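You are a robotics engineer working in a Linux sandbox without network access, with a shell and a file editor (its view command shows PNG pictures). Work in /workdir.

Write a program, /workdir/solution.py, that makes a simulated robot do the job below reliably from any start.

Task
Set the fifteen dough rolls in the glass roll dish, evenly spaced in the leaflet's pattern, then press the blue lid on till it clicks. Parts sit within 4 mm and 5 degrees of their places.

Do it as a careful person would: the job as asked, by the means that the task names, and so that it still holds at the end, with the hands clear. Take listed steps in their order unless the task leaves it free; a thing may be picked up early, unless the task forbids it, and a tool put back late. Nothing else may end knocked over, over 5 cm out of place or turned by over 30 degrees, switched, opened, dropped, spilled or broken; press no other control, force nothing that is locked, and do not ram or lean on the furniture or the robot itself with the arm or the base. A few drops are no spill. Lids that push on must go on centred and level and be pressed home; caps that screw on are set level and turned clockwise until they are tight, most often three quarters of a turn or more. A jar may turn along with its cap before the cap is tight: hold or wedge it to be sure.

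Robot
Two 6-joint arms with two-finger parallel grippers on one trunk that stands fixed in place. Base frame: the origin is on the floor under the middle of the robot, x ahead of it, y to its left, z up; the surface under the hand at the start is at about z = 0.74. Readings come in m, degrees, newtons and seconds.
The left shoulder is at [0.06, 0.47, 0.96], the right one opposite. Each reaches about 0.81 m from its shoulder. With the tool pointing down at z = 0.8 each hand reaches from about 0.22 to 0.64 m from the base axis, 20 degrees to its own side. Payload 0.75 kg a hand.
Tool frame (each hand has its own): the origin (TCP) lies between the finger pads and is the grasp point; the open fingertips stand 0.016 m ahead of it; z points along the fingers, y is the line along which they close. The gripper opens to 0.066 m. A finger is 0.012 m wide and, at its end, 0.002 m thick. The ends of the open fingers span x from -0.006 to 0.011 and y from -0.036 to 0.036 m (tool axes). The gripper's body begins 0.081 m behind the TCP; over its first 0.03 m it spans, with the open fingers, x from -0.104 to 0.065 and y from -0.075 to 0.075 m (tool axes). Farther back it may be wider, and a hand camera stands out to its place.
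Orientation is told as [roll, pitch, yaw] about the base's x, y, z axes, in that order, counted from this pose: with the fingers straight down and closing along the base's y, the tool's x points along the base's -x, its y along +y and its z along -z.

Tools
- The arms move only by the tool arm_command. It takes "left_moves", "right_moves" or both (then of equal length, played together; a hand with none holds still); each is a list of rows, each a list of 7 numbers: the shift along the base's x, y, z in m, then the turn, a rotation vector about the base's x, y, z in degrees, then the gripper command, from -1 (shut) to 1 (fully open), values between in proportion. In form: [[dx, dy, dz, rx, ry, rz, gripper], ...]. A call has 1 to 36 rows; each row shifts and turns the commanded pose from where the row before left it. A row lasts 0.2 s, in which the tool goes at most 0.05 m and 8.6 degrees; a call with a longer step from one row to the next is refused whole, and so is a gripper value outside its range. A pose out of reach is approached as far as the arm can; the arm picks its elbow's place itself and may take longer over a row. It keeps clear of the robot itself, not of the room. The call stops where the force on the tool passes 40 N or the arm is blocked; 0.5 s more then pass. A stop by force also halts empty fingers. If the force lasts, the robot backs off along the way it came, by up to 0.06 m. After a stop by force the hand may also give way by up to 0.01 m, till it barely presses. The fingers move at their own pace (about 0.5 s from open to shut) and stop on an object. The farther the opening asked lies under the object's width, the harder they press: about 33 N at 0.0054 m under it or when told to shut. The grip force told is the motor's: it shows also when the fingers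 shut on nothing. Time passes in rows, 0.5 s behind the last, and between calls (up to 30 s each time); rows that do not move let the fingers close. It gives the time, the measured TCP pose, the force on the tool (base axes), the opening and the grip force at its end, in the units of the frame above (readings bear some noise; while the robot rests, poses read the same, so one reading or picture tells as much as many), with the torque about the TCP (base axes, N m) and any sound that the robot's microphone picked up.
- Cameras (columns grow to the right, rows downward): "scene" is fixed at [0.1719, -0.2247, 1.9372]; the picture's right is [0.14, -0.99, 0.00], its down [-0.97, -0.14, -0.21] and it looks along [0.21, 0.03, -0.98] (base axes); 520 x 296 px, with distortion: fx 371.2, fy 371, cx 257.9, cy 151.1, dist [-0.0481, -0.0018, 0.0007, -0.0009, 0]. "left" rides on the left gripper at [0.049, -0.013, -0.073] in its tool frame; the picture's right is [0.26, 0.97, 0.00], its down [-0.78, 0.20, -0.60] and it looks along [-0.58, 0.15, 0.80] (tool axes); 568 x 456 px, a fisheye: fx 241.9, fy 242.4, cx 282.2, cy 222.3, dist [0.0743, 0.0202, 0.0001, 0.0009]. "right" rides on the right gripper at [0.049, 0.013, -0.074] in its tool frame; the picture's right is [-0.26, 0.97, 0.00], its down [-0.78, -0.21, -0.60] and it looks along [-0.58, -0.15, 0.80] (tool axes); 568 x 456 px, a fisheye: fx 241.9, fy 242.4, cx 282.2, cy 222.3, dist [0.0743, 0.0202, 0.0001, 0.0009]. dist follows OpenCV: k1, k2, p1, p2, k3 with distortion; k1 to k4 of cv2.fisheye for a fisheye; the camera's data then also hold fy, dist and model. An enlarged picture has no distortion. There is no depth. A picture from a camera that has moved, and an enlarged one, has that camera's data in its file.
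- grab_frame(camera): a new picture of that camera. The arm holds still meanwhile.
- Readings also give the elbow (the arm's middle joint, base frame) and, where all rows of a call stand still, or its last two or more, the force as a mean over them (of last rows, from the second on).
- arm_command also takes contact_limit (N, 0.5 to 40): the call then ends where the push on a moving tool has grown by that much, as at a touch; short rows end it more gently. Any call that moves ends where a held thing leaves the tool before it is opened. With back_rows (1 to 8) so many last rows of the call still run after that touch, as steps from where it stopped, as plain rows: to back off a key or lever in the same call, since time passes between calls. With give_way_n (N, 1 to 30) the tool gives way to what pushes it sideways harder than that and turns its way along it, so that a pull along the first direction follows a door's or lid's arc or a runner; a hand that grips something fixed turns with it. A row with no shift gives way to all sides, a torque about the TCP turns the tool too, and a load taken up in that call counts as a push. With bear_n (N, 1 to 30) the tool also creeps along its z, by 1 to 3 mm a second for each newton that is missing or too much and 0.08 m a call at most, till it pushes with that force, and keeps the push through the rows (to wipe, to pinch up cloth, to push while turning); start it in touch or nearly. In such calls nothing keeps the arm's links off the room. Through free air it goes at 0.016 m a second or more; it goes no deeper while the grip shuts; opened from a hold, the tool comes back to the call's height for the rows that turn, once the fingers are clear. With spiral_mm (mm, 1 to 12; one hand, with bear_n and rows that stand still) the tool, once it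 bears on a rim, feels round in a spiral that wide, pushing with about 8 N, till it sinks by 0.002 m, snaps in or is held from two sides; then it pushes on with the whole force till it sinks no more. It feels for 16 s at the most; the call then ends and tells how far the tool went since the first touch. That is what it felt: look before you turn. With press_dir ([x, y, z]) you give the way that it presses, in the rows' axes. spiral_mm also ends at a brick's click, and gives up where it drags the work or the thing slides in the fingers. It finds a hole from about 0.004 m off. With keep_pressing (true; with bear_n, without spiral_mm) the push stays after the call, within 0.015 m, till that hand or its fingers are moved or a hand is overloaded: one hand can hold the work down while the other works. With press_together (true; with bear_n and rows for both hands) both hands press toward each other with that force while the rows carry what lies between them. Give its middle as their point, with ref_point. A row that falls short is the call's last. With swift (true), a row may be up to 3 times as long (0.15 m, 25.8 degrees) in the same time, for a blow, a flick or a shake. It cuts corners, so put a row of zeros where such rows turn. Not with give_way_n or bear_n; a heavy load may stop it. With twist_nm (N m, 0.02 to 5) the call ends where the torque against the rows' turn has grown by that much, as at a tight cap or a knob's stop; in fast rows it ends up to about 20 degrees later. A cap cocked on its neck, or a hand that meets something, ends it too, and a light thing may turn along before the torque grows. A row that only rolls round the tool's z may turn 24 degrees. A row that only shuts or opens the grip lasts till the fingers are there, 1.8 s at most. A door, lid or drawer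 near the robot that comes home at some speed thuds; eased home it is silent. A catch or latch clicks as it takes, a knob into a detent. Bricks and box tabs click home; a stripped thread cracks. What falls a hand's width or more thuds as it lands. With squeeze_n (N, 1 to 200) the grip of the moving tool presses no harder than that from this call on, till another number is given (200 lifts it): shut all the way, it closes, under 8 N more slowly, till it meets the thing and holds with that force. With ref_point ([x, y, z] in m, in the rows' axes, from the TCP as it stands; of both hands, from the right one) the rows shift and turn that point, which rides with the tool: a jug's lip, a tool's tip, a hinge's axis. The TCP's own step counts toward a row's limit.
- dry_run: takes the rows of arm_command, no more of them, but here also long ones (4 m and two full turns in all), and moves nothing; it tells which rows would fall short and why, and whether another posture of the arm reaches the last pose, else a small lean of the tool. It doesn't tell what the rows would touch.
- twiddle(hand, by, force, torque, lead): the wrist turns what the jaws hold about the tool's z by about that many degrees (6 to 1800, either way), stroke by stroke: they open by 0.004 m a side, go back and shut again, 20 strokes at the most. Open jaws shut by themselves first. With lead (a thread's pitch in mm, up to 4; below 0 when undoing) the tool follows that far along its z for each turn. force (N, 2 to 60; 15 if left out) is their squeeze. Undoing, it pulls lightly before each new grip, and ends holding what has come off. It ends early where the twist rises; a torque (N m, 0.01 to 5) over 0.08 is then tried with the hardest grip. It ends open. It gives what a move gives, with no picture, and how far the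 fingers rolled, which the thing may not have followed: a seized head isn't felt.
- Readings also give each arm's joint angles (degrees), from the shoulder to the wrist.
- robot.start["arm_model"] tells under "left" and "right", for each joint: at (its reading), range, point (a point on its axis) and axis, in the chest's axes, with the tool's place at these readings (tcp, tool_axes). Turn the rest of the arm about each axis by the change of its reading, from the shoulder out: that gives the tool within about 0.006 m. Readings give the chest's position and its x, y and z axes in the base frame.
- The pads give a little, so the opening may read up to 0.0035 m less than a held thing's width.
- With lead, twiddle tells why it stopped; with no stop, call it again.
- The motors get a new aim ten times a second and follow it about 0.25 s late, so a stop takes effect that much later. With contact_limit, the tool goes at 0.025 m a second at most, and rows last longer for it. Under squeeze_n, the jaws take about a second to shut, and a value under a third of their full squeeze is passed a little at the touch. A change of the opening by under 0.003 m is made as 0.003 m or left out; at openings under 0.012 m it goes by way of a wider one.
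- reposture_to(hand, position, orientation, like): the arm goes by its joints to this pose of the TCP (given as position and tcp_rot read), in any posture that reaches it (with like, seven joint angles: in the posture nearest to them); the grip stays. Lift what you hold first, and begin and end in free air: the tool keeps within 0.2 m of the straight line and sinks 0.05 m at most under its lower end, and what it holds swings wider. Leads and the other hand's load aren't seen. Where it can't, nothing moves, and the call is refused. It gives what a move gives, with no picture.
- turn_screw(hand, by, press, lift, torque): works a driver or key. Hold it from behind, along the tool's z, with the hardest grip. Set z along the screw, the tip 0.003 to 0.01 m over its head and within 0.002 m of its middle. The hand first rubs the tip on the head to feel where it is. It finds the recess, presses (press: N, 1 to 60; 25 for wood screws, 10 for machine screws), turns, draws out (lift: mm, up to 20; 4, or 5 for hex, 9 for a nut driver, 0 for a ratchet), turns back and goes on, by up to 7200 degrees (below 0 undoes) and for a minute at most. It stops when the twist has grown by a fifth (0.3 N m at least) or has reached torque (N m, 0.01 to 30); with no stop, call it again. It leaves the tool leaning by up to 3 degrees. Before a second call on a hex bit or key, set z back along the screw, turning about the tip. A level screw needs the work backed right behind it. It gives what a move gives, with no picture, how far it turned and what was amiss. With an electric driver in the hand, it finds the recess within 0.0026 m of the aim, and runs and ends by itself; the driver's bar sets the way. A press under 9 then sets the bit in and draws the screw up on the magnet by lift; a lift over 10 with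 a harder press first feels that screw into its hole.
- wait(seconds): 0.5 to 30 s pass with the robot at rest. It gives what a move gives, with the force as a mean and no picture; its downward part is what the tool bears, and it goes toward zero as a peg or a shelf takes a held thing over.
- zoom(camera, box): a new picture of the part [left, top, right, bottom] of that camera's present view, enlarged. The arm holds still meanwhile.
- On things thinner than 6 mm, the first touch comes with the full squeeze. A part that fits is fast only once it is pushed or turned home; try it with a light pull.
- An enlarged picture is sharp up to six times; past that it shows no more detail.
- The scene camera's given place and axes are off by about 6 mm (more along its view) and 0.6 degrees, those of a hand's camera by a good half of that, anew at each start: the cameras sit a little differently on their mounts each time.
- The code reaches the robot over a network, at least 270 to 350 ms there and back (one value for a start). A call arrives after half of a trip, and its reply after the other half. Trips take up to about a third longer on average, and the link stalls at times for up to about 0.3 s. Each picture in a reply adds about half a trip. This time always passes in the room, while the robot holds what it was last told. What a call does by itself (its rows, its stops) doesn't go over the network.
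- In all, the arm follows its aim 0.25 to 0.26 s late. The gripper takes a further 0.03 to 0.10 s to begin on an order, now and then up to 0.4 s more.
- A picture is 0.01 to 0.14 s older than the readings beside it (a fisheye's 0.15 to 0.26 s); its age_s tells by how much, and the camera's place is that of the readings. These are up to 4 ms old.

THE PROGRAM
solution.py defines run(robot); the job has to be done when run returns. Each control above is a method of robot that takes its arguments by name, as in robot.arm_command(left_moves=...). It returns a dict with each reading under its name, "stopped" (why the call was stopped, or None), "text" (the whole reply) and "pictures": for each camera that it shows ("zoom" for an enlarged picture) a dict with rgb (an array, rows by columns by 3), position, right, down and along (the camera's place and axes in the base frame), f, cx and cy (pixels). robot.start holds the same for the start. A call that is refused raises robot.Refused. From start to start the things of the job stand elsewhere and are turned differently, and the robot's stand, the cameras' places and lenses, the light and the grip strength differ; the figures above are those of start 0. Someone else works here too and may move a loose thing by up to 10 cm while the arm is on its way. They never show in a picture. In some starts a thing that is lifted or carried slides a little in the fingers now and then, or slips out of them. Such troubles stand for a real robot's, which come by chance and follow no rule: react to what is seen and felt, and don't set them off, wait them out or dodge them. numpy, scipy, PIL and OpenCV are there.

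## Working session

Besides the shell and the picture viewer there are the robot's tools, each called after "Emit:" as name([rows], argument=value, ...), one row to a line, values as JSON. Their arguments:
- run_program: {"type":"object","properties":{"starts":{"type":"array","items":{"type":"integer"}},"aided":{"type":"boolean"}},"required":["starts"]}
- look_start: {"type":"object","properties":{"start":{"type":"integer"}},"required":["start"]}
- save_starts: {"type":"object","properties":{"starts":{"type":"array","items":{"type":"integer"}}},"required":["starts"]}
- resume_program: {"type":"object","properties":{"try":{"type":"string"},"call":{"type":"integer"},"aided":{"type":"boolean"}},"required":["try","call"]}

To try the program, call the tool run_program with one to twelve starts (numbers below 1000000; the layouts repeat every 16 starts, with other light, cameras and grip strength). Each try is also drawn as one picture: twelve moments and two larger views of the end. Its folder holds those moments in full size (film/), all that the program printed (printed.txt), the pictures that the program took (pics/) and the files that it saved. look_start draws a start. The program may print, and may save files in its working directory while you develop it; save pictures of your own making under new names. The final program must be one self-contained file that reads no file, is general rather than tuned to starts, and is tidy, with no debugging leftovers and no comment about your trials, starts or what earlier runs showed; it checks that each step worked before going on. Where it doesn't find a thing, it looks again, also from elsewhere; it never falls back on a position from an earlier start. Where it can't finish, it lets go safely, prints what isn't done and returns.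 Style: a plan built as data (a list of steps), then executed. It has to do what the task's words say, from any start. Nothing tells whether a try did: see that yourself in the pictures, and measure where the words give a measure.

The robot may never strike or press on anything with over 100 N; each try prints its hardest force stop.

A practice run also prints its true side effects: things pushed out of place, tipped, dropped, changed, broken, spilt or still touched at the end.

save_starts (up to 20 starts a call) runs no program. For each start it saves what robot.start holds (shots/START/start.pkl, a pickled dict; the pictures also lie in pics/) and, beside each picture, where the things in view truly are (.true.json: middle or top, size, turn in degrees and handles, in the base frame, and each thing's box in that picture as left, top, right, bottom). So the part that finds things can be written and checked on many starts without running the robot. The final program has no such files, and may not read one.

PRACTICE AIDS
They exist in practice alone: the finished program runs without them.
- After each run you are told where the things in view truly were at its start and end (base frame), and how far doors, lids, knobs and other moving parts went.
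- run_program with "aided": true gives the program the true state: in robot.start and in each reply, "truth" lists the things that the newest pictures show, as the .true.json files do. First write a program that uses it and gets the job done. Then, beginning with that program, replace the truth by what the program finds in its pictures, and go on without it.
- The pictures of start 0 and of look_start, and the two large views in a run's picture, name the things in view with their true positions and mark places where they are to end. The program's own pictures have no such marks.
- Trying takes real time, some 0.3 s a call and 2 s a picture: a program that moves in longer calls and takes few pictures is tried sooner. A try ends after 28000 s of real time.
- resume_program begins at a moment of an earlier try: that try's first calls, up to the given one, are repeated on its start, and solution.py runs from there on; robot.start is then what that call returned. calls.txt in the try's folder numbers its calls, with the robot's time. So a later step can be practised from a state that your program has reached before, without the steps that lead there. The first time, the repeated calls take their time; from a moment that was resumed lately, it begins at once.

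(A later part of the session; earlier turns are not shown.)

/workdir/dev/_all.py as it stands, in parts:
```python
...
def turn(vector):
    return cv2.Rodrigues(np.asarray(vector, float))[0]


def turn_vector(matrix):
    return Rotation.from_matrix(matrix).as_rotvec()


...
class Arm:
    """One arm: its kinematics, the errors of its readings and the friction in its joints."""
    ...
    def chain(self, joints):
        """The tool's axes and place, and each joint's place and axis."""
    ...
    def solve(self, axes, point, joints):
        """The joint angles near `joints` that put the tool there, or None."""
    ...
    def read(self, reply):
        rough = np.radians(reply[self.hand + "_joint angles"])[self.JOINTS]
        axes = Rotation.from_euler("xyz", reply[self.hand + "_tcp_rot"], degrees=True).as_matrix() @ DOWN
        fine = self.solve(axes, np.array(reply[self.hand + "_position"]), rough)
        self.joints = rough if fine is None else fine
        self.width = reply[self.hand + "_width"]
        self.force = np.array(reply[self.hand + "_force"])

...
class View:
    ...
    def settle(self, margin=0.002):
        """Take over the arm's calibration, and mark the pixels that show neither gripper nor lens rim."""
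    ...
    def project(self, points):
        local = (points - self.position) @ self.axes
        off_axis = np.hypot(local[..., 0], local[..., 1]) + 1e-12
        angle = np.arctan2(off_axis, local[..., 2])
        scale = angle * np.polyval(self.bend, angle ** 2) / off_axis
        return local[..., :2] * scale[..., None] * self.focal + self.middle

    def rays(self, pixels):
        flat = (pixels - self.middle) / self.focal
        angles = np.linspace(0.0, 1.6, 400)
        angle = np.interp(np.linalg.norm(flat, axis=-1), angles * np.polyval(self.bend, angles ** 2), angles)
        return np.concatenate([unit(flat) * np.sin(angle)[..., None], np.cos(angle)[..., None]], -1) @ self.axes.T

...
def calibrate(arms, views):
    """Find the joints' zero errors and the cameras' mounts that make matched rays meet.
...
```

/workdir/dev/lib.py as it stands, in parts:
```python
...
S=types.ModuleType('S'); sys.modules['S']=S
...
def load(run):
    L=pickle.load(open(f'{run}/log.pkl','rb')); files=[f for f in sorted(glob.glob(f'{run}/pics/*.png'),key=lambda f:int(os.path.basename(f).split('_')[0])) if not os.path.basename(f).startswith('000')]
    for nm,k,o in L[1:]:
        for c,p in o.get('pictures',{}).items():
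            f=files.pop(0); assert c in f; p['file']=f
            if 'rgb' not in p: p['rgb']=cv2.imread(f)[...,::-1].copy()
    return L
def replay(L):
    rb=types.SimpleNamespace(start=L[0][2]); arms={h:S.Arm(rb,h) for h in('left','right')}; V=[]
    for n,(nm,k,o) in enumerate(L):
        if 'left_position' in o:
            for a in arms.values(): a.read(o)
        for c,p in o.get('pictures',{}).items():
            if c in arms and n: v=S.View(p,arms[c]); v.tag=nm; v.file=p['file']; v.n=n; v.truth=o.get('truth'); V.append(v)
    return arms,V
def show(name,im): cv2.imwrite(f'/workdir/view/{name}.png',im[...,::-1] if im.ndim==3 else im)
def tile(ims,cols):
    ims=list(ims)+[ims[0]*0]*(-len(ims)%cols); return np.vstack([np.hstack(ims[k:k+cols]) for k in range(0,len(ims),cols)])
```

View /workdir/start0/pics/000_scene.png

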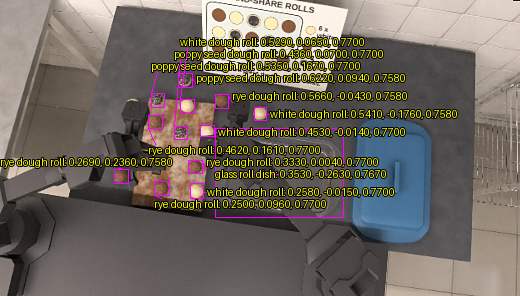

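```bash
cd /workdir && ls runs/005_start3 runs/005_start3/pics | head -80; cat dev/mont.py; cat dev/cam.py; python3 dev/mont.py view/a.png 4 0.75 $(ls runs/005_start3/pics/*.png | grep -v 000_ | head -12); cat runs/005_start3/printed.txt
```

```text
runs/005_start3:
calls.txt
film
film.png
log.pkl
pics
printed.txt
solution.py

runs/005_start3/pics:
000_left.json
000_left.png
000_right.json
000_right.png
000_scene.json
000_scene.png
004_right.json
004_right.png
006_right.json
006_right.png
009_right.json
009_right.png
011_right.json
011_right.png
014_right.json
014_right.png
016_right.json
016_right.png
019_right.json
019_right.png
021_right.json
021_right.png
024_right.json
024_right.png
026_right.json
026_right.png
029_right.json
029_right.png
033_left.json
033_left.png
035_left.json
035_left.png
038_left.json
038_left.png
040_left.json
040_left.png
043_left.json
043_left.png
045_left.json
045_left.png
048_left.json
048_left.png
050_left.json
050_left.png
053_left.json
053_left.png
060_right.json
060_right.png
072_right.json
072_right.png
075_right.json
075_right.png
078_right.json
078_right.png
084_right.json
084_right.png
092_right.json
092_right.png
095_right.json
095_right.png
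099_right.json
099_right.png
102_right.json
102_right.png
105_right.json
105_right.png
111_right.json
111_right.png
119_right.json
119_right.png
import sys,cv2,numpy as np
out,cols,sc=sys.argv[1],int(sys.argv[2]),float(sys.argv[3])
ims=[cv2.imread(f) for f in sys.argv[4:]]
ims=[cv2.resize(i,None,fx=sc,fy=sc,interpolation=cv2.INTER_CUBIC if sc>1 else cv2.INTER_AREA) for i in ims]
H=max(i.shape[0] for i in ims);W=max(i.shape[1] for i in ims)
o=np.zeros((H*((len(ims)+cols-1)//cols),W*cols,3),np.uint8)
for k,(i,f) in enumerate(zip(ims,sys.argv[4:])):
    cv2.putText(i,f.split('/')[-1][:-4],(3,14),0,0.5,(0,0,255),1)
    o[k//cols*H:k//cols*H+i.shape[0],k%cols*W:k%cols*W+i.shape[1]]=i
cv2.imwrite(out,o)
import numpy as np, cv2, pickle
from scipy.spatial.transform import Rotation as Ro
np.set_printoptions(precision=4,suppress=True,linewidth=200)
def campose(p):
    R=np.array([p['right'],p['down'],p['along']]).T
    u,_,v=np.linalg.svd(R); return u@v,np.array(p['position'],float)
def proj_cam(p,X):
    m=p.get('model'); f=p['f']; fy=p.get('fy',f)
    if m=='fisheye':
        r=np.hypot(X[...,0],X[...,1])+1e-12; t=np.arctan2(r,X[...,2]); k=p['dist']
        d=t*(1+k[0]*t**2+k[1]*t**4+k[2]*t**6+k[3]*t**8)/r
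        x,y=X[...,0]*d,X[...,1]*d
    else:
        x,y=X[...,0]/X[...,2],X[...,1]/X[...,2]
        if m=='radial':
            k=p['dist']; r2=x*x+y*y; s=1+k[0]*r2+k[1]*r2**2+k[4]*r2**3
            x,y=x*s+2*k[2]*x*y+k[3]*(r2+2*x*x),y*s+k[2]*(r2+2*y*y)+2*k[3]*x*y
    return np.stack([f*x+p['cx'],fy*y+p['cy']],-1)
def proj(p,X,pose=None):
    R,t=pose or campose(p); return proj_cam(p,(np.asarray(X)-t)@R)
def ray_cam(p,uv):
    uv=np.asarray(uv,float).reshape(-1,2); f=p['f']; fy=p.get('fy',f); m=p.get('model')
    x=(uv[:,0]-p['cx'])/f; y=(uv[:,1]-p['cy'])/fy
    if m=='fisheye':
        d=np.hypot(x,y)+1e-12; t=d.copy(); k=p['dist']
        for _ in range(12): t-= (t*(1+k[0]*t**2+k[1]*t**4+k[2]*t**6+k[3]*t**8)-d)/(1+3*k[0]*t**2+5*k[1]*t**4+7*k[2]*t**6+9*k[3]*t**8)
        return np.stack([np.sin(t)*x/d,np.sin(t)*y/d,np.cos(t)],-1)
    if m=='radial':
        q=cv2.undistortPoints(uv[:,None],np.array([[f,0,p['cx']],[0,fy,p['cy']],[0,0,1]]),np.array(p['dist']))[:,0]; x,y=q.T
    v=np.stack([x,y,np.ones_like(x)],-1); return v/np.linalg.norm(v,axis=1)[:,None]
def onplane(p,uv,z,pose=None):
    R,t=pose or campose(p); d=ray_cam(p,uv)@R.T; return t+d*((z-t[2])/d[:,2])[:,None]
def ortho(p,c,yaw,z,hx,hy,res,pose=None):
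    a,b=np.meshgrid(np.arange(-hx,hx,res),np.arange(hy,-hy,-res)); cs,sn=np.cos(np.radians(yaw)),np.sin(np.radians(yaw))
    X=np.stack([c[0]+a*cs-b*sn,c[1]+a*sn+b*cs,a*0+z],-1); uv=proj(p,X,pose).astype(np.float32)
    return cv2.remap(p['rgb'],uv[...,0],uv[...,1],cv2.INTER_CUBIC)
def load(run): return pickle.load(open(f'{run}/log.pkl','rb'))
def pics(L): return [(n,k,o,c,p) for n,k,o in L for c,p in o.get('pictures',{}).items()]
def show(name,im): cv2.imwrite(f'/workdir/view/{name}.png',im[...,::-1] if im.ndim==3 else im)
[267  95  97 182 218 111 213  98 188   5  59 415 224 356 254 391 292 429 607 321] 0.6942124964008062
   left [ 0.49  0.02 -0.2  -0.73  0.1   1.3 ] [-0.26  0.   -0.55] [-1.2 -0.1  0.1]
   right [ 1.03  0.2  -0.28 -3.72  1.12  1.85] [-0.3  -0.21  0.79] [ 3.5  1.  -3.9]
trim True 3 from [-2.8 -4.4 -9. ] to [ 0.7 -0.6  1.7] lags [-0.35 -1.05 -1.25  0.48  0.19 -0.55] [-0.05  0.15 -0.45  1.11  0.69 -0.25]
trim True 8 from [ 0.8 -0.6  3.7] to [ 0.  -0.1 -0.1] lags [-0.24 -0.32 -2.18  0.55  0.56 -0.97] [ 0.1   0.88 -1.26  1.3   1.06 -0.38]
grip 0.0382 3.6 124.5
tcp-roll [ 0.1 -1.1  6.4]
width 0.0382
trim True 3 from [-2.2  0.5  3.7] to [-0.4 -0.6 -0.6] lags [-0.19 -0.45 -1.81  0.37  0.12 -0.29] [ 0.11  0.84 -0.98  0.97  0.8   0.01]
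held [{'name': 'white dough roll', 'centre': [0.357, -0.127, 0.764], 'size': [0.044, 0.044, 0.036], 'yaw': -153.0, 'tilt': 0, 'foot_top_z': [0.746, 0.782]}] [ 0.3566 -0.1306  0.7714]
creep [-0.3 -0.3 -0.3]
creep [-0.2 -0.1 -0.1]
creep [-0.2  0.2  0.2]
open 0.046 [ 1.8 -2.4  0.7]
placed [{'name': 'white dough roll', 'centre': [0.357, -0.128, 0.763], 'size': [0.044, 0.044, 0.036], 'yaw': -151.0, 'tilt': 0, 'foot_top_z': [0.745, 0.781]}] [ 0.357 -0.13   0.772]
trim True 0 from [-1.6 -1.2 -0.7] to [-1.6 -1.2 -0.7] lags [-0.29 -0.03 -2.57 -0.27  1.04 -0.56] [ 0.01  1.17 -1.77  0.33  1.54 -0.26]
trim True 2 from [0.7 1.8 2. ] to [0.3 1.3 1.5] lags [-0.6  -0.05 -2.19  0.53  1.13 -0.25] [-0.22  1.42 -1.37  1.13  1.84  0.05]
grip 0.0385 1.2 157.3
tcp-roll [ 0.  -5.7  0.1]
width 0.0385
trim True 3 from [-2.6  0.6  2.1] to [ 0.1  0.5 -0.6] lags [-0.08  0.14 -1.42 -1.59 -0.02  1.03] [ 0.22  1.38 -0.61 -0.99  0.48  1.33]
held [{'name': 'white dough roll', 'centre': [0.358, -0.359, 0.771], 'size': [0.044, 0.044, 0.036], 'yaw': -103.0, 'tilt': 2, 'foot_top_z': [0.752, 0.79]}] [ 0.3571 -0.3615  0.7714]
creep [-0.3  0.4 -0.8]
creep [-0.4  0.4 -0.9]
creep [-0.5  0.3 -0.9]
open 0.0476 [-0.6  0.5 -1. ]
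placed [{'name': 'white dough roll', 'centre': [0.359, -0.358, 0.763], 'size': [0.044, 0.044, 0.036], 'yaw': -104.0, 'tilt': 0, 'foot_top_z': [0.745, 0.781]}] [ 0.357 -0.362  0.772]
```

View /workdir/view/a.png

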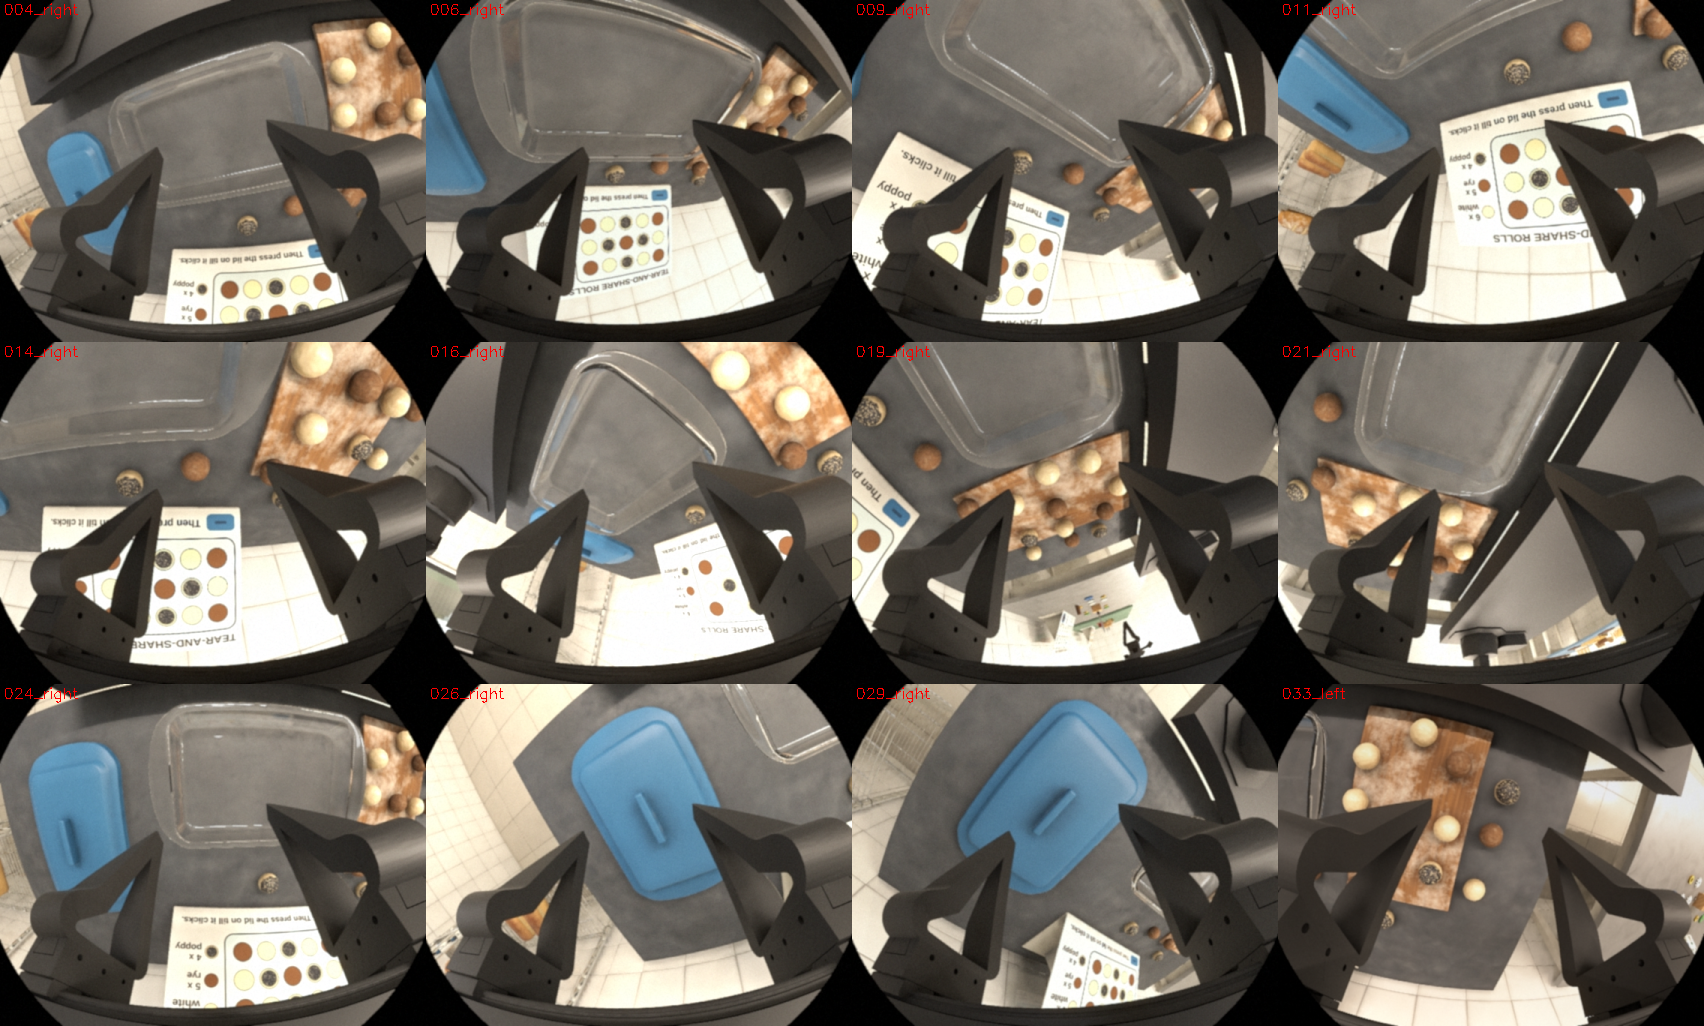

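```bash
cd /workdir && python3 dev/mont.py view/b.png 4 0.75 $(ls runs/005_start3/pics/*.png | grep -v 000_ | tail -20 | head -16); python3 - <<'E'
import pickle,numpy as np
L=pickle.load(open('dev/layouts.pkl','rb'))
print(type(L)); 
x=L[3] if not isinstance(L,dict) else L[3]
print(x)
E
```

```text
<class 'list'>
[{'name': 'glass roll dish', 'centre': [0.357, -0.246, 0.767], 'size': [0.394, 0.238, 0.055], 'yaw': -89.0, 'tilt': 0, 'foot_top_z': [0.74, 0.795], 'box': [111, -23, 432, 201]}, {'name': 'rye dough roll', 'centre': [0.382, 0.247, 0.758], 'size': [0.044, 0.044, 0.036], 'yaw': 61.0, 'tilt': 0, 'foot_top_z': [0.74, 0.776], 'box': [542, 43, 577, 89]}, {'name': 'white dough roll', 'centre': [0.296, 0.005, 0.77], 'size': [0.044, 0.044, 0.036], 'yaw': -153.0, 'tilt': 0, 'foot_top_z': [0.752, 0.788], 'box': [416, -11, 468, 39]}, {'name': 'poppy seed dough roll', 'centre': [0.475, 0.154, 0.77], 'size': [0.044, 0.044, 0.036], 'yaw': -32.0, 'tilt': 0, 'foot_top_z': [0.752, 0.788], 'box': [503, 111, 536, 147]}, {'name': 'white dough roll', 'centre': [0.386, 0.167, 0.77], 'size': [0.044, 0.044, 0.036], 'yaw': 60.0, 'tilt': 0, 'foot_top_z': [0.752, 0.788], 'box': [512, 50, 555, 97]}, {'name': 'rye dough roll', 'centre': [0.279, 0.161, 0.77], 'size': [0.044, 0.044, 0.036], 'yaw': -170.0, 'tilt': 0, 'foot_top_z': [0.752, 0.788], 'box': [503, -35, 558, 27]}, {'name': 'white dough roll', 'centre': [0.498, 0.244, 0.758], 'size': [0.044, 0.044, 0.036], 'yaw': -98.0, 'tilt': 0, 'foot_top_z': [0.74, 0.776], 'box': [534, 117, 565, 150]}, {'name': 'poppy seed dough roll', 'centre': [0.619, 0.064, 0.758], 'size': [0.044, 0.044, 0.036], 'yaw': -40.0, 'tilt': 0, 'foot_top_z': [0.74, 0.776]}, {'name': 'rye dough roll', 'centre': [0.384, 0.091, 0.77], 'size': [0.044, 0.044, 0.036], 'yaw':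 -100.0, 'tilt': 0, 'foot_top_z': [0.752, 0.788], 'box': [474, 52, 517, 97]}, {'name': 'poppy seed dough roll', 'centre': [0.575, -0.222, 0.758], 'size': [0.044, 0.044, 0.036], 'yaw': -97.0, 'tilt': 0, 'foot_top_z': [0.74, 0.776], 'box': [303, 200, 327, 225]}, {'name': 'white dough roll', 'centre': [0.241, 0.093, 0.77], 'size': [0.044, 0.044, 0.036], 'yaw': 0.0, 'tilt': 0, 'foot_top_z': [0.752, 0.788], 'box': [465, -58, 533, 2]}, {'name': 'white dough roll', 'centre': [0.374, -0.003, 0.77], 'size': [0.044, 0.044, 0.036], 'yaw': -104.0, 'tilt': 0, 'foot_top_z': [0.752, 0.788], 'box': [419, 52, 460, 94]}, {'name': 'poppy seed dough roll', 'centre': [0.3, 0.253, 0.758], 'size': [0.044, 0.044, 0.036], 'yaw': -48.0, 'tilt': 0, 'foot_top_z': [0.74, 0.776]}, {'name': 'white dough roll', 'centre': [0.46, 0.038, 0.77], 'size': [0.044, 0.044, 0.036], 'yaw': 80.0, 'tilt': 0, 'foot_top_z': [0.752, 0.788], 'box': [446, 110, 480, 146]}, {'name': 'rye dough roll', 'centre': [0.543, 0.007, 0.77], 'size': [0.044, 0.044, 0.036], 'yaw': -41.0, 'tilt': 0, 'foot_top_z': [0.752, 0.788], 'box': [430, 163, 455, 178]}, {'name': 'roll dish lid', 'centre': [0.46, -0.645, 0.766], 'size': [0.407, 0.251, 0.052], 'yaw': -1.0, 'tilt': 0, 'foot_top_z': [0.74, 0.792], 'box': [37, 97, 185, 267]}]
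```

View /workdir/view/b.png

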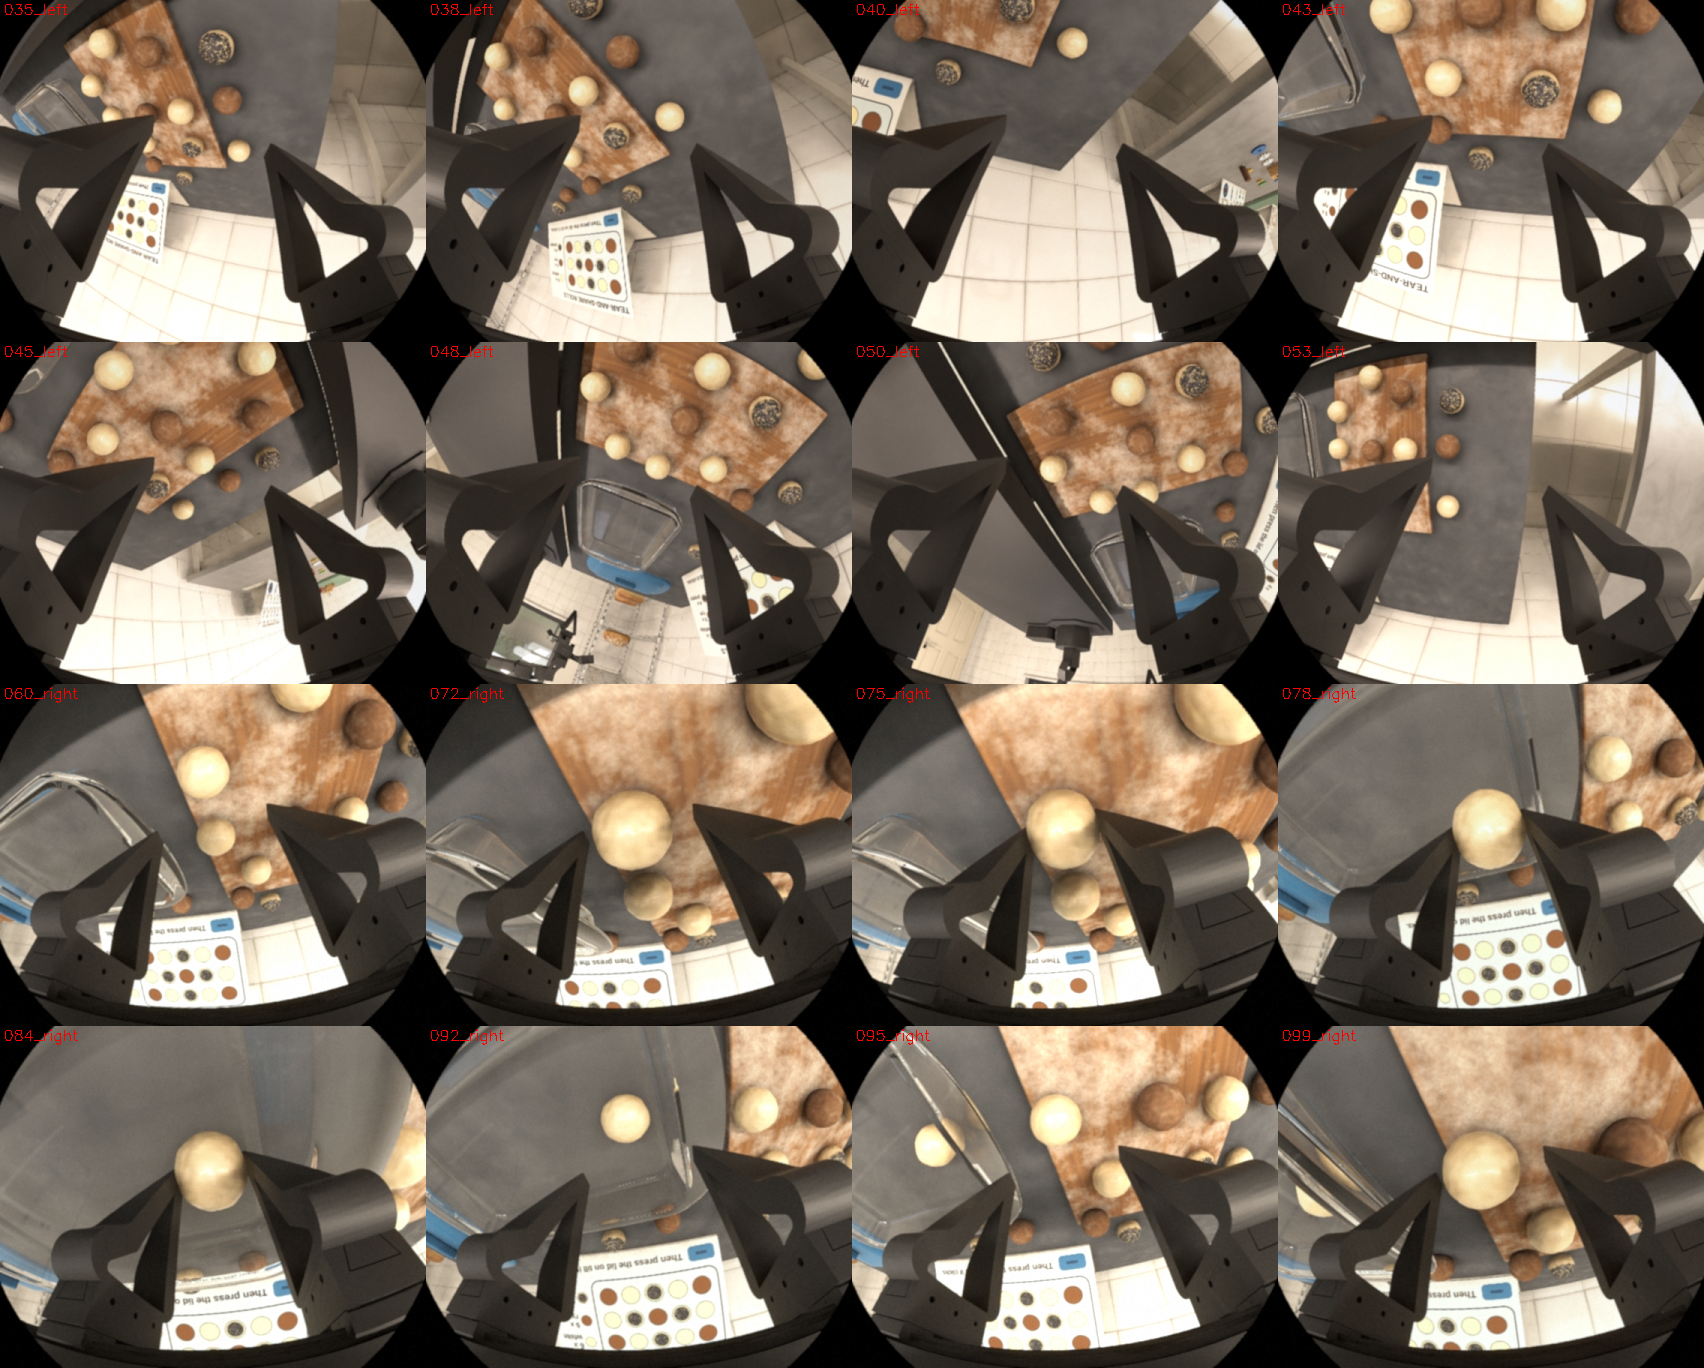

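```bash
cd /workdir && cat > dev/lid1.py <<'E'
import sys; sys.path.insert(0,'dev')
from lib import *
L=load('runs/005_start3'); arms,V=replay(L); print(S.calibrate(list(arms.values()),V[:20])[1:])
pickle.dump({h:(a.offsets,a.mount) for h,a in arms.items()},open('runs/005_start3/cal.pkl','wb'))
ims=[]
for v in (V[3],V[8],V[9],V[10]):
    print(v.position)
    ims.append(cv2.resize(v.rgb[0:300,0:420],None,fx=2.2,fy=2.2,interpolation=cv2.INTER_CUBIC))
show('a',tile(ims,2))
E
python3 dev/lid1.py; sed -n 1,40p runs/005_start3/calls.txt | cut -c1-200 | head -5; python3 - <<'E'
import pickle
L=pickle.load(open('/workdir/runs/005_start3/log.pkl','rb'))
print(L[70][2]['text']); print(L[70][2].keys())
print(L[0][2]['text'][:1500])
E
```

```text
(array([267,  95,  97, 182, 218, 111, 213,  98, 188,   5,  59, 415, 224, 356, 254, 391, 292, 429, 607, 321]), np.float64(0.6942124964008062))
[ 0.3987 -0.1823  1.0333]
[ 0.3689 -0.3477  1.0894]
[ 0.4172 -0.5721  1.0998]
[ 0.4181 -0.7164  1.087 ]
1 3.7 s arm_command
2 5.9 s arm_command
3 6.1 s grab_frame
4 9.7 s arm_command
5 10.0 s grab_frame
time_s: 139.1
left_position: [0.3182, 0.5025, 0.9979]
left_tcp_rot: [0.7, 0.4, -0.5]
left_force: [1.3, -0.5, -0.2]
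left_mean force: [1.12, 0.01, 0.02]
left_moment: [-0.01, 0.04, 0.01]
left_width: 0.066
left_gripper_force: 0.1
left_joint angles: [-6.6, -17.0, 0.0, 119.8, -0.7, 77.6, -7.0]
left_elbow: [0.0289, 0.4659, 1.264]
right_position: [0.357, -0.1293, 0.7715]
right_tcp_rot: [2.5, -10.0, -2.4]
right_force: [1.4, 0.0, -4.5]
right_mean force: [1.0, 0.15, -3.84]
right_moment: [0.1, -0.01, 0.02]
right_width: 0.038
right_gripper_force: 2.4
right_joint angles: [51.8, 32.7, 0.0, 102.3, -10.8, 37.6, 62.1]
right_elbow: [0.1912, -0.303, 1.18]
chest position: [-0.0, -0.0001, 0.9601]
chest axes: [[1.0, 0.0, 0.0], [0.0, 1.0, 0.0], [0.0, 0.0, 1.0]]
dict_keys(['stopped', 'text', 'time_s', 'left_position', 'left_tcp_rot', 'left_force', 'left_mean force', 'left_moment', 'left_width', 'left_gripper_force', 'left_joint angles', 'left_elbow', 'right_position', 'right_tcp_rot', 'right_force', 'right_mean force', 'right_moment', 'right_width', 'right_gripper_force', 'right_joint angles', 'right_elbow', 'chest position', 'chest axes', 'truth', 'pictures'])
time_s: 0.0
left_position: [0.3278, 0.1315, 1.023]
left_tcp_rot: [0.8, 0.6, -0.2]
left_force: [0.4, 0.9, -0.4]
left_moment: [0.0, -0.01, 0.01]
left_width: 0.066
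left_gripper_force: 0.1
left_joint angles: [51.6, 15.0, 0.0, 77.3, 0.0, 88.7, 51.4]
left_elbow: [0.1438, 0.3639, 1.2338]
right_position: [0.3623, -0.2061, 1.0354]
right_tcp_rot: [-0.3, 0.7, 0.3]
right_force: [0.7, 0.7, -0.7]
right_moment: [-0.01, 0.01, 0.02]
right_width: 0.066
right_gripper_force: 0.1
right_joint angles: [41.0, 8.7, 0.0, 83.7, 0.2, 88.4, 40.6]
right_elbow: [0.139, -0.4019, 1.2479]
chest position: [-0.0, -0.0001, 0.9601]
chest axes: [[1.0, -0.0002, 0.0], [0.0002, 1.0, 0.0], [0.0, 0.0, 1.0]]
```

View /workdir/view/a.png

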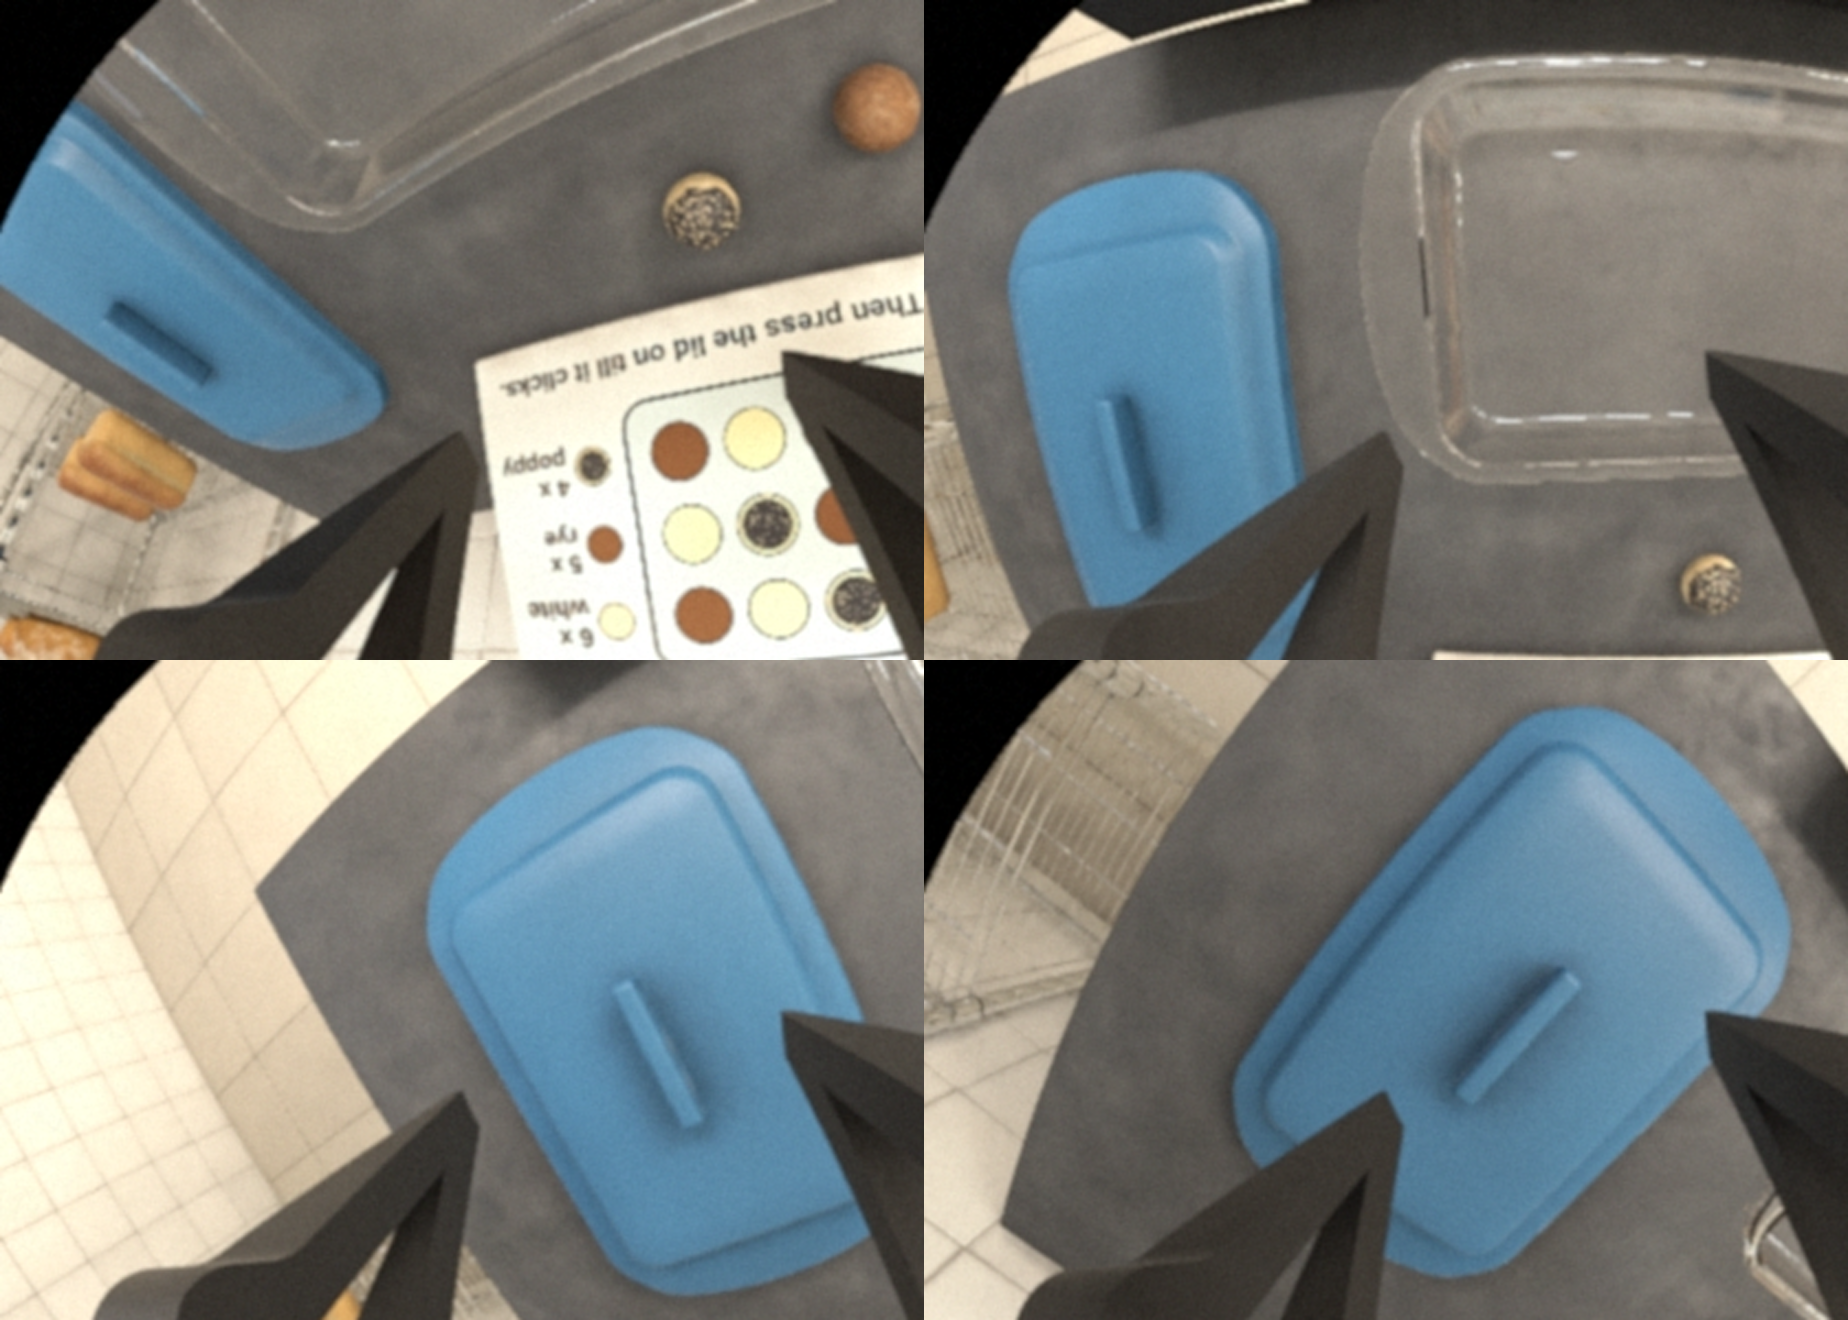

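```bash
cd /workdir && cat >> dev/lib.py <<'E'
def settled(run,n=20,force=False):
    L=load(run); arms,V=replay(L); f=f'{run}/cal.pkl'
    if force or not os.path.exists(f):
        S.calibrate(list(arms.values()),V[:n]); pickle.dump({h:(a.offsets,a.mount) for h,a in arms.items()},open(f,'wb'))
    for h,(o,m) in pickle.load(open(f,'rb')).items(): arms[h].offsets,arms[h].mount=o,m
    for v in V: v.settle()
    return L,arms,V
def ortho(v,c,yaw,z,hx,hy,res):
    a,b=np.meshgrid(np.arange(-hx,hx,res),np.arange(hy,-hy,-res)); cs,sn=np.cos(np.radians(yaw)),np.sin(np.radians(yaw))
    X=np.stack([c[0]+a*cs-b*sn,c[1]+a*sn+b*cs,a*0+z],-1); uv=v.project(X).astype(np.float32)
    return cv2.remap(v.rgb,uv[...,0],uv[...,1],cv2.INTER_CUBIC)
def tri(vs,pxs):
    A=np.zeros((3,3));b=np.zeros(3)
    for v,p in zip(vs,pxs):
        d=v.rays(np.array(p,float)); M=np.eye(3)-np.outer(d,d); A+=M; b+=M@v.position
    return np.linalg.solve(A,b)
E
cat > dev/lid1.py <<'E'
import sys; sys.path.insert(0,'dev')
from lib import *
L,arms,V=settled('runs/005_start3')
A=[(615,985),(633,979),(701,1121),(683,1128)];B=[(1568,971),(1581,984),(1470,1104),(1457,1091)]
for a,b in zip(A,B): print(tri([V[9],V[10]],[(np.array(a)-[0,660]+.5)/2.2-.5,(np.array(b)-[924,660]+.5)/2.2-.5]))
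ims=[]
for z in (0.745,0.755,0.77):
    o=[ortho(v,(0.46,-0.645),-1,z,0.23,0.15,0.0005) for v in (V[8],V[9],V[10])]
    im=np.stack([x[...,2] for x in o],-1)
    im=np.clip((im.astype(float)-80)*2,0,255).astype(np.uint8)
    cv2.rectangle(im,(460-407,300-251),(460+407,300+251),(255,0,0),1)
    ims.append(im)
ims.append(ortho(V[9],(0.46,-0.645),-1,0.755,0.23,0.15,0.0005))
show('a',tile(ims,2))
E
python3 dev/lid1.py
```

```text
[ 0.4067 -0.6507  0.7834]
[ 0.408  -0.6396  0.7821]
[ 0.5036 -0.643   0.7876]
[ 0.5019 -0.6547  0.79  ]
```

View /workdir/view/a.png

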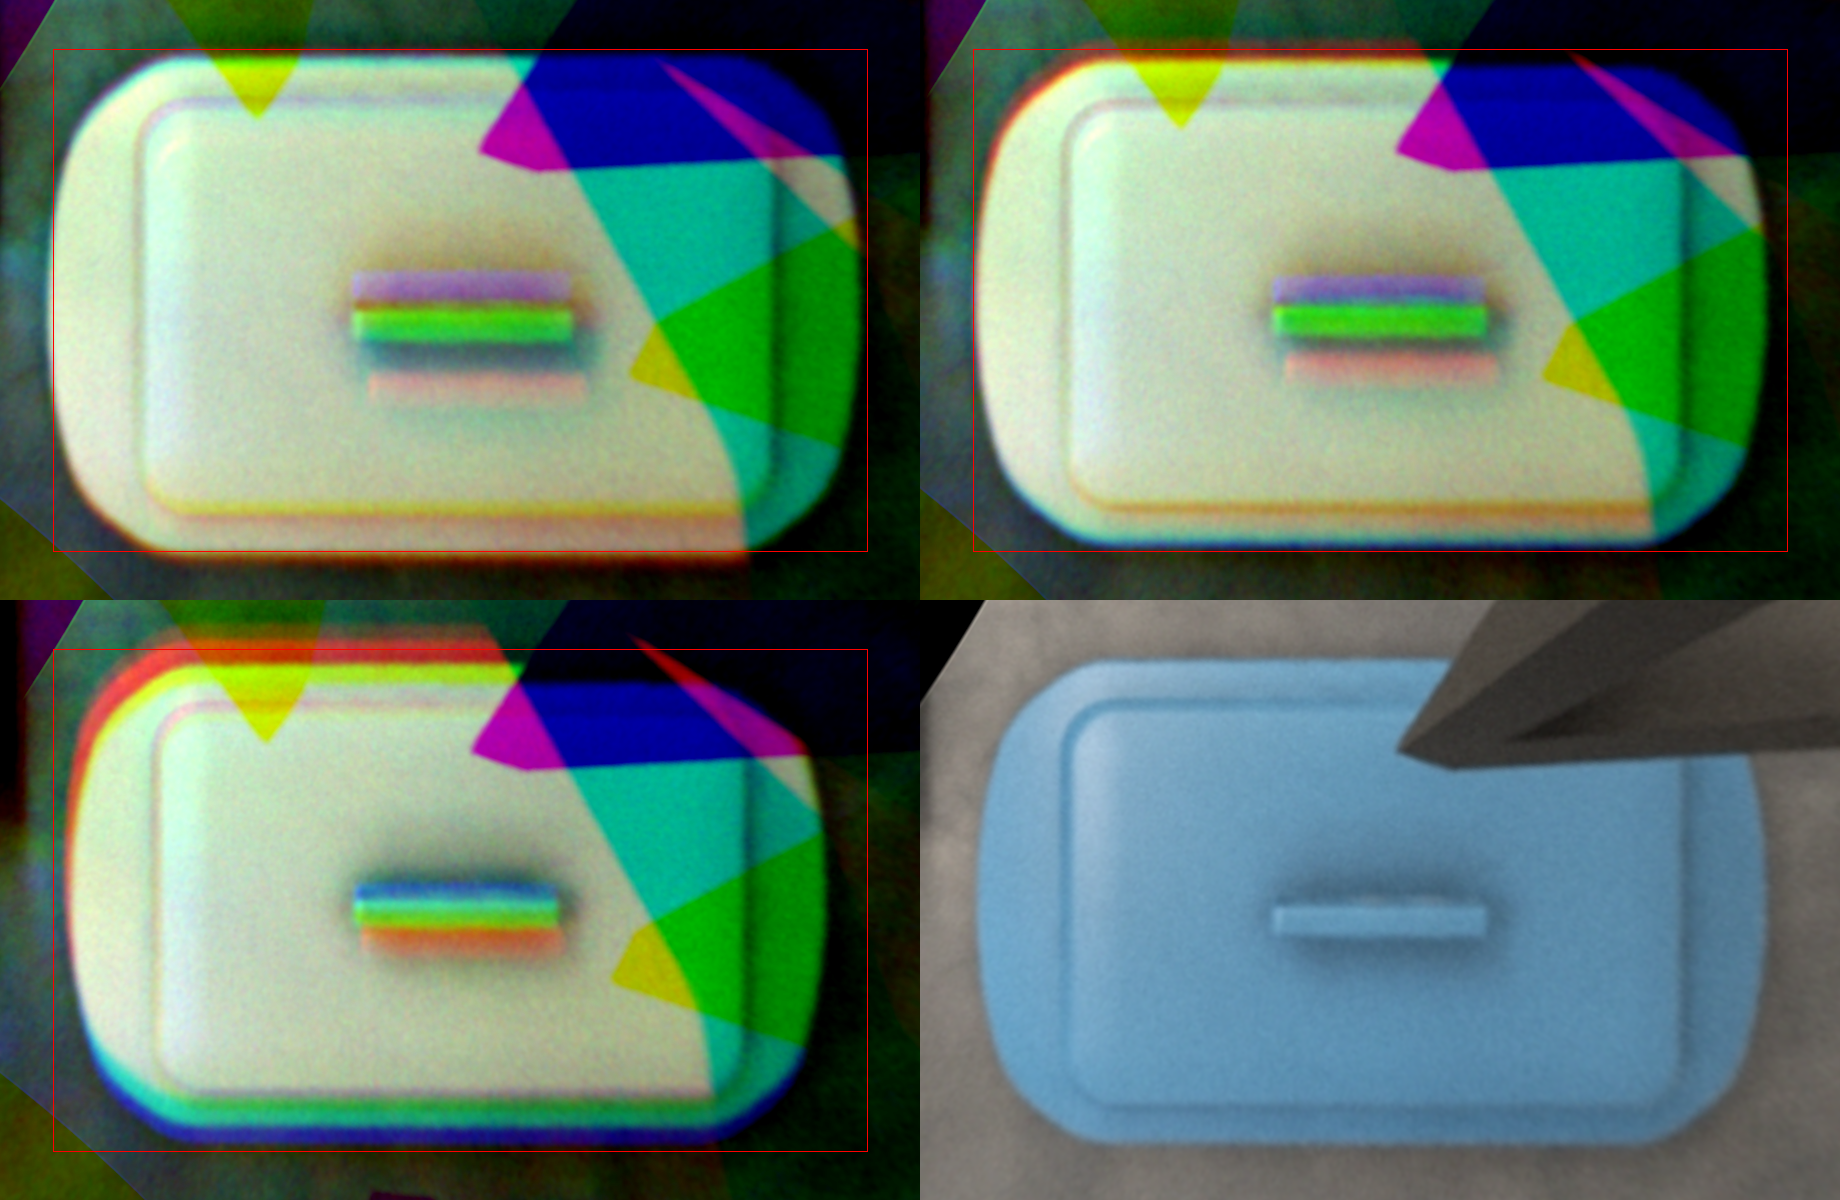

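```bash
cd /workdir && cat dev/lags.py; cat > dev/lagfit.py <<'E'
import sys; sys.path.insert(0,'dev')
from lib import *
from scipy.optimize import least_squares
for run in sys.argv[1:]:
  L=pickle.load(open(f'{run}/log.pkl','rb'))
  for h in ('right','left'):
    a=S.Arm(types.SimpleNamespace(start=L[0][2]),h); R,p=a.chain(a.joints)[:2]; R0=R.copy(); rec=[]; qc=a.joints.copy()
    for nm,k,o in L[1:]:
        if h+'_moves' not in k: continue
        qs=[qc]
        for r in k[h+'_moves']:
            p=p+r[:3]; R=S.turn(np.radians(r[3:6]))@R; q=a.solve(R,p,qc)
            if q is not None: qc=q
            qs.append(qc)
        q0=a.joints; a.read(o); qs=np.array(qs); d=np.diff(qs,axis=0); w=0.6**np.arange(len(d))[::-1]
        rec.append((R,p,qc,a.joints,a.joints-q0,(d*w[:,None]).sum(0)))
    def parts(x):
        lag=np.array([a.solve(R@S.turn(x[:3]),p+x[3:],qc)-q for R,p,qc,q,m,d in rec]); out=[];co=[]
        G=[]
        for R,p,qc,q,m,d in rec:
            Rt,pt,org,ax=a.chain(q); G.append([[np.cross(ax[j],P-org[j])[2] for P in (org[2],org[4],pt)] for j in range(6)])
        G=np.array(G)
        for j in range(6):
            mv=np.array([r[4][j] for r in rec]); dd=np.array([r[5][j] for r in rec]); ok=(np.abs(mv)>np.radians(0.8))&(np.sign(mv)==np.sign(dd))
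            A=np.c_[np.sign(mv),np.ones(len(mv)),G[:,j,2]][ok]; c=np.linalg.solve(A.T@A+np.diag([1e-6,1e-2,1e-4]),A.T@lag[ok,j]); out.append(lag[ok,j]-A@c); co.append(c)
        return out,co
    x0=np.r_[S.turn_vector(R0.T@S.DOWN),0,0,0]
    r=least_squares(lambda x:np.r_[np.concatenate(parts(x)[0]),x*0.01],x0,diff_step=None,x_scale=0.01,loss='soft_l1',f_scale=0.002,jac='3-point',max_nfev=8)
    print(run,h,len(rec),'rot0',np.degrees(x0[:3]).round(2),'fit',np.degrees(r.x[:3]).round(2),(r.x[3:]*1000).round(1))
    for nm,x in (('none',x0*0),('rot0',x0),('fit',r.x)):
        o,c=parts(x); print('   ',nm,'rms',np.degrees([np.sqrt((e**2).mean()) for e in o]).round(2))
    print(np.degrees(c).round(2).T)
E
python3 dev/lagfit.py runs/005_start3 runs/005_start4
```

```text
from lib import *
run,h,n0,n1=sys.argv[1],sys.argv[2],int(sys.argv[3]),int(sys.argv[4])
L=pickle.load(open(run+'/log.pkl','rb')); a=S.Arm(types.SimpleNamespace(start=L[0][2]),h); R,p=a.chain(a.order)[:2]; qp=a.joints
for n,(nm,k,o) in enumerate(L):
    if h+'_moves' in k and nm=='arm_command':
        for r in k[h+'_moves']: p=p+r[:3]; R=S.turn(np.radians(r[3:6]))@R
        a.read(o); qc=a.solve(R,p,a.joints); Rr,pr=a.chain(a.joints)[:2]
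        if n0<=n<n1: print(n,len(k[h+'_moves']),'g%.2f'%r[6],'q',np.degrees(a.joints).round(0).astype(int),'mv',np.degrees(a.joints-qp).round(2),'lag',np.degrees(qc-a.joints).round(2),'F',a.force.round(0).astype(int),'t',o['time_s'])
        qp=a.joints
runs/005_start3 right 49 rot0 [-0.3 -0.7  0.3] fit [-0.64 -0.84 -1.58] [0.7 0.4 9.2]
    none rms [0.26 0.62 0.86 0.54 0.76 0.51]
    rot0 rms [0.13 0.53 0.63 0.49 0.53 0.58]
    fit rms [0.12 0.27 0.24 0.27 0.19 0.32]
[[ 0.12  0.74  0.48  0.23  0.16  0.2 ]
 [ 0.    0.18 -0.44 -0.01  0.49 -1.59]
 [ 0.    2.74  1.33  1.68  0.72  0.04]]
runs/005_start3 left 11 rot0 [ 0.8 -0.6 -0.2] fit [ 1.04 -1.03  0.62] [ 0.9 -1.   8.9]
    none rms [0.24 0.45 0.51 0.39 0.94 0.38]
    rot0 rms [0.14 0.28 0.22 0.18 0.32 0.24]
    fit rms [0.07 0.21 0.14 0.13 0.12 0.09]
[[ 0.13  0.64  0.43  0.13  0.15  0.28]
 [ 0.09  0.92 -1.39  0.09  0.02 -0.58]
 [ 0.    4.11 -2.37  3.5   4.68 -0.03]]
runs/005_start4 right 52 rot0 [-0.5 -0.6  0.2] fit [-0.81 -0.54  0.58] [-0.3 -0.2  6.6]
    none rms [0.21 0.54 0.78 0.4  0.8  0.49]
    rot0 rms [0.11 0.42 0.45 0.26 0.44 0.44]
    fit rms [0.1  0.21 0.18 0.15 0.17 0.18]
[[ 0.09  0.77  0.45  0.12  0.27  0.14]
 [-0.02  0.6  -0.1   0.03  0.18  0.51]
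 [ 0.    3.62  1.16  0.39  0.3   0.12]]
runs/005_start4 left 11 rot0 [ 0.7 -0.5 -0.3] fit [ 1.04 -0.71  0.86] [-0.7  0.5  9.6]
    none rms [0.21 0.49 0.55 0.33 0.95 0.45]
    rot0 rms [0.1  0.36 0.27 0.12 0.42 0.32]
    fit rms [0.1  0.15 0.13 0.06 0.18 0.08]
[[ 0.13  0.7   0.35  0.13  0.33  0.25]
 [ 0.01  0.79 -0.88  0.04  0.12 -0.81]
 [ 0.    4.17 -0.92  1.73  0.1  -0.01]]
```

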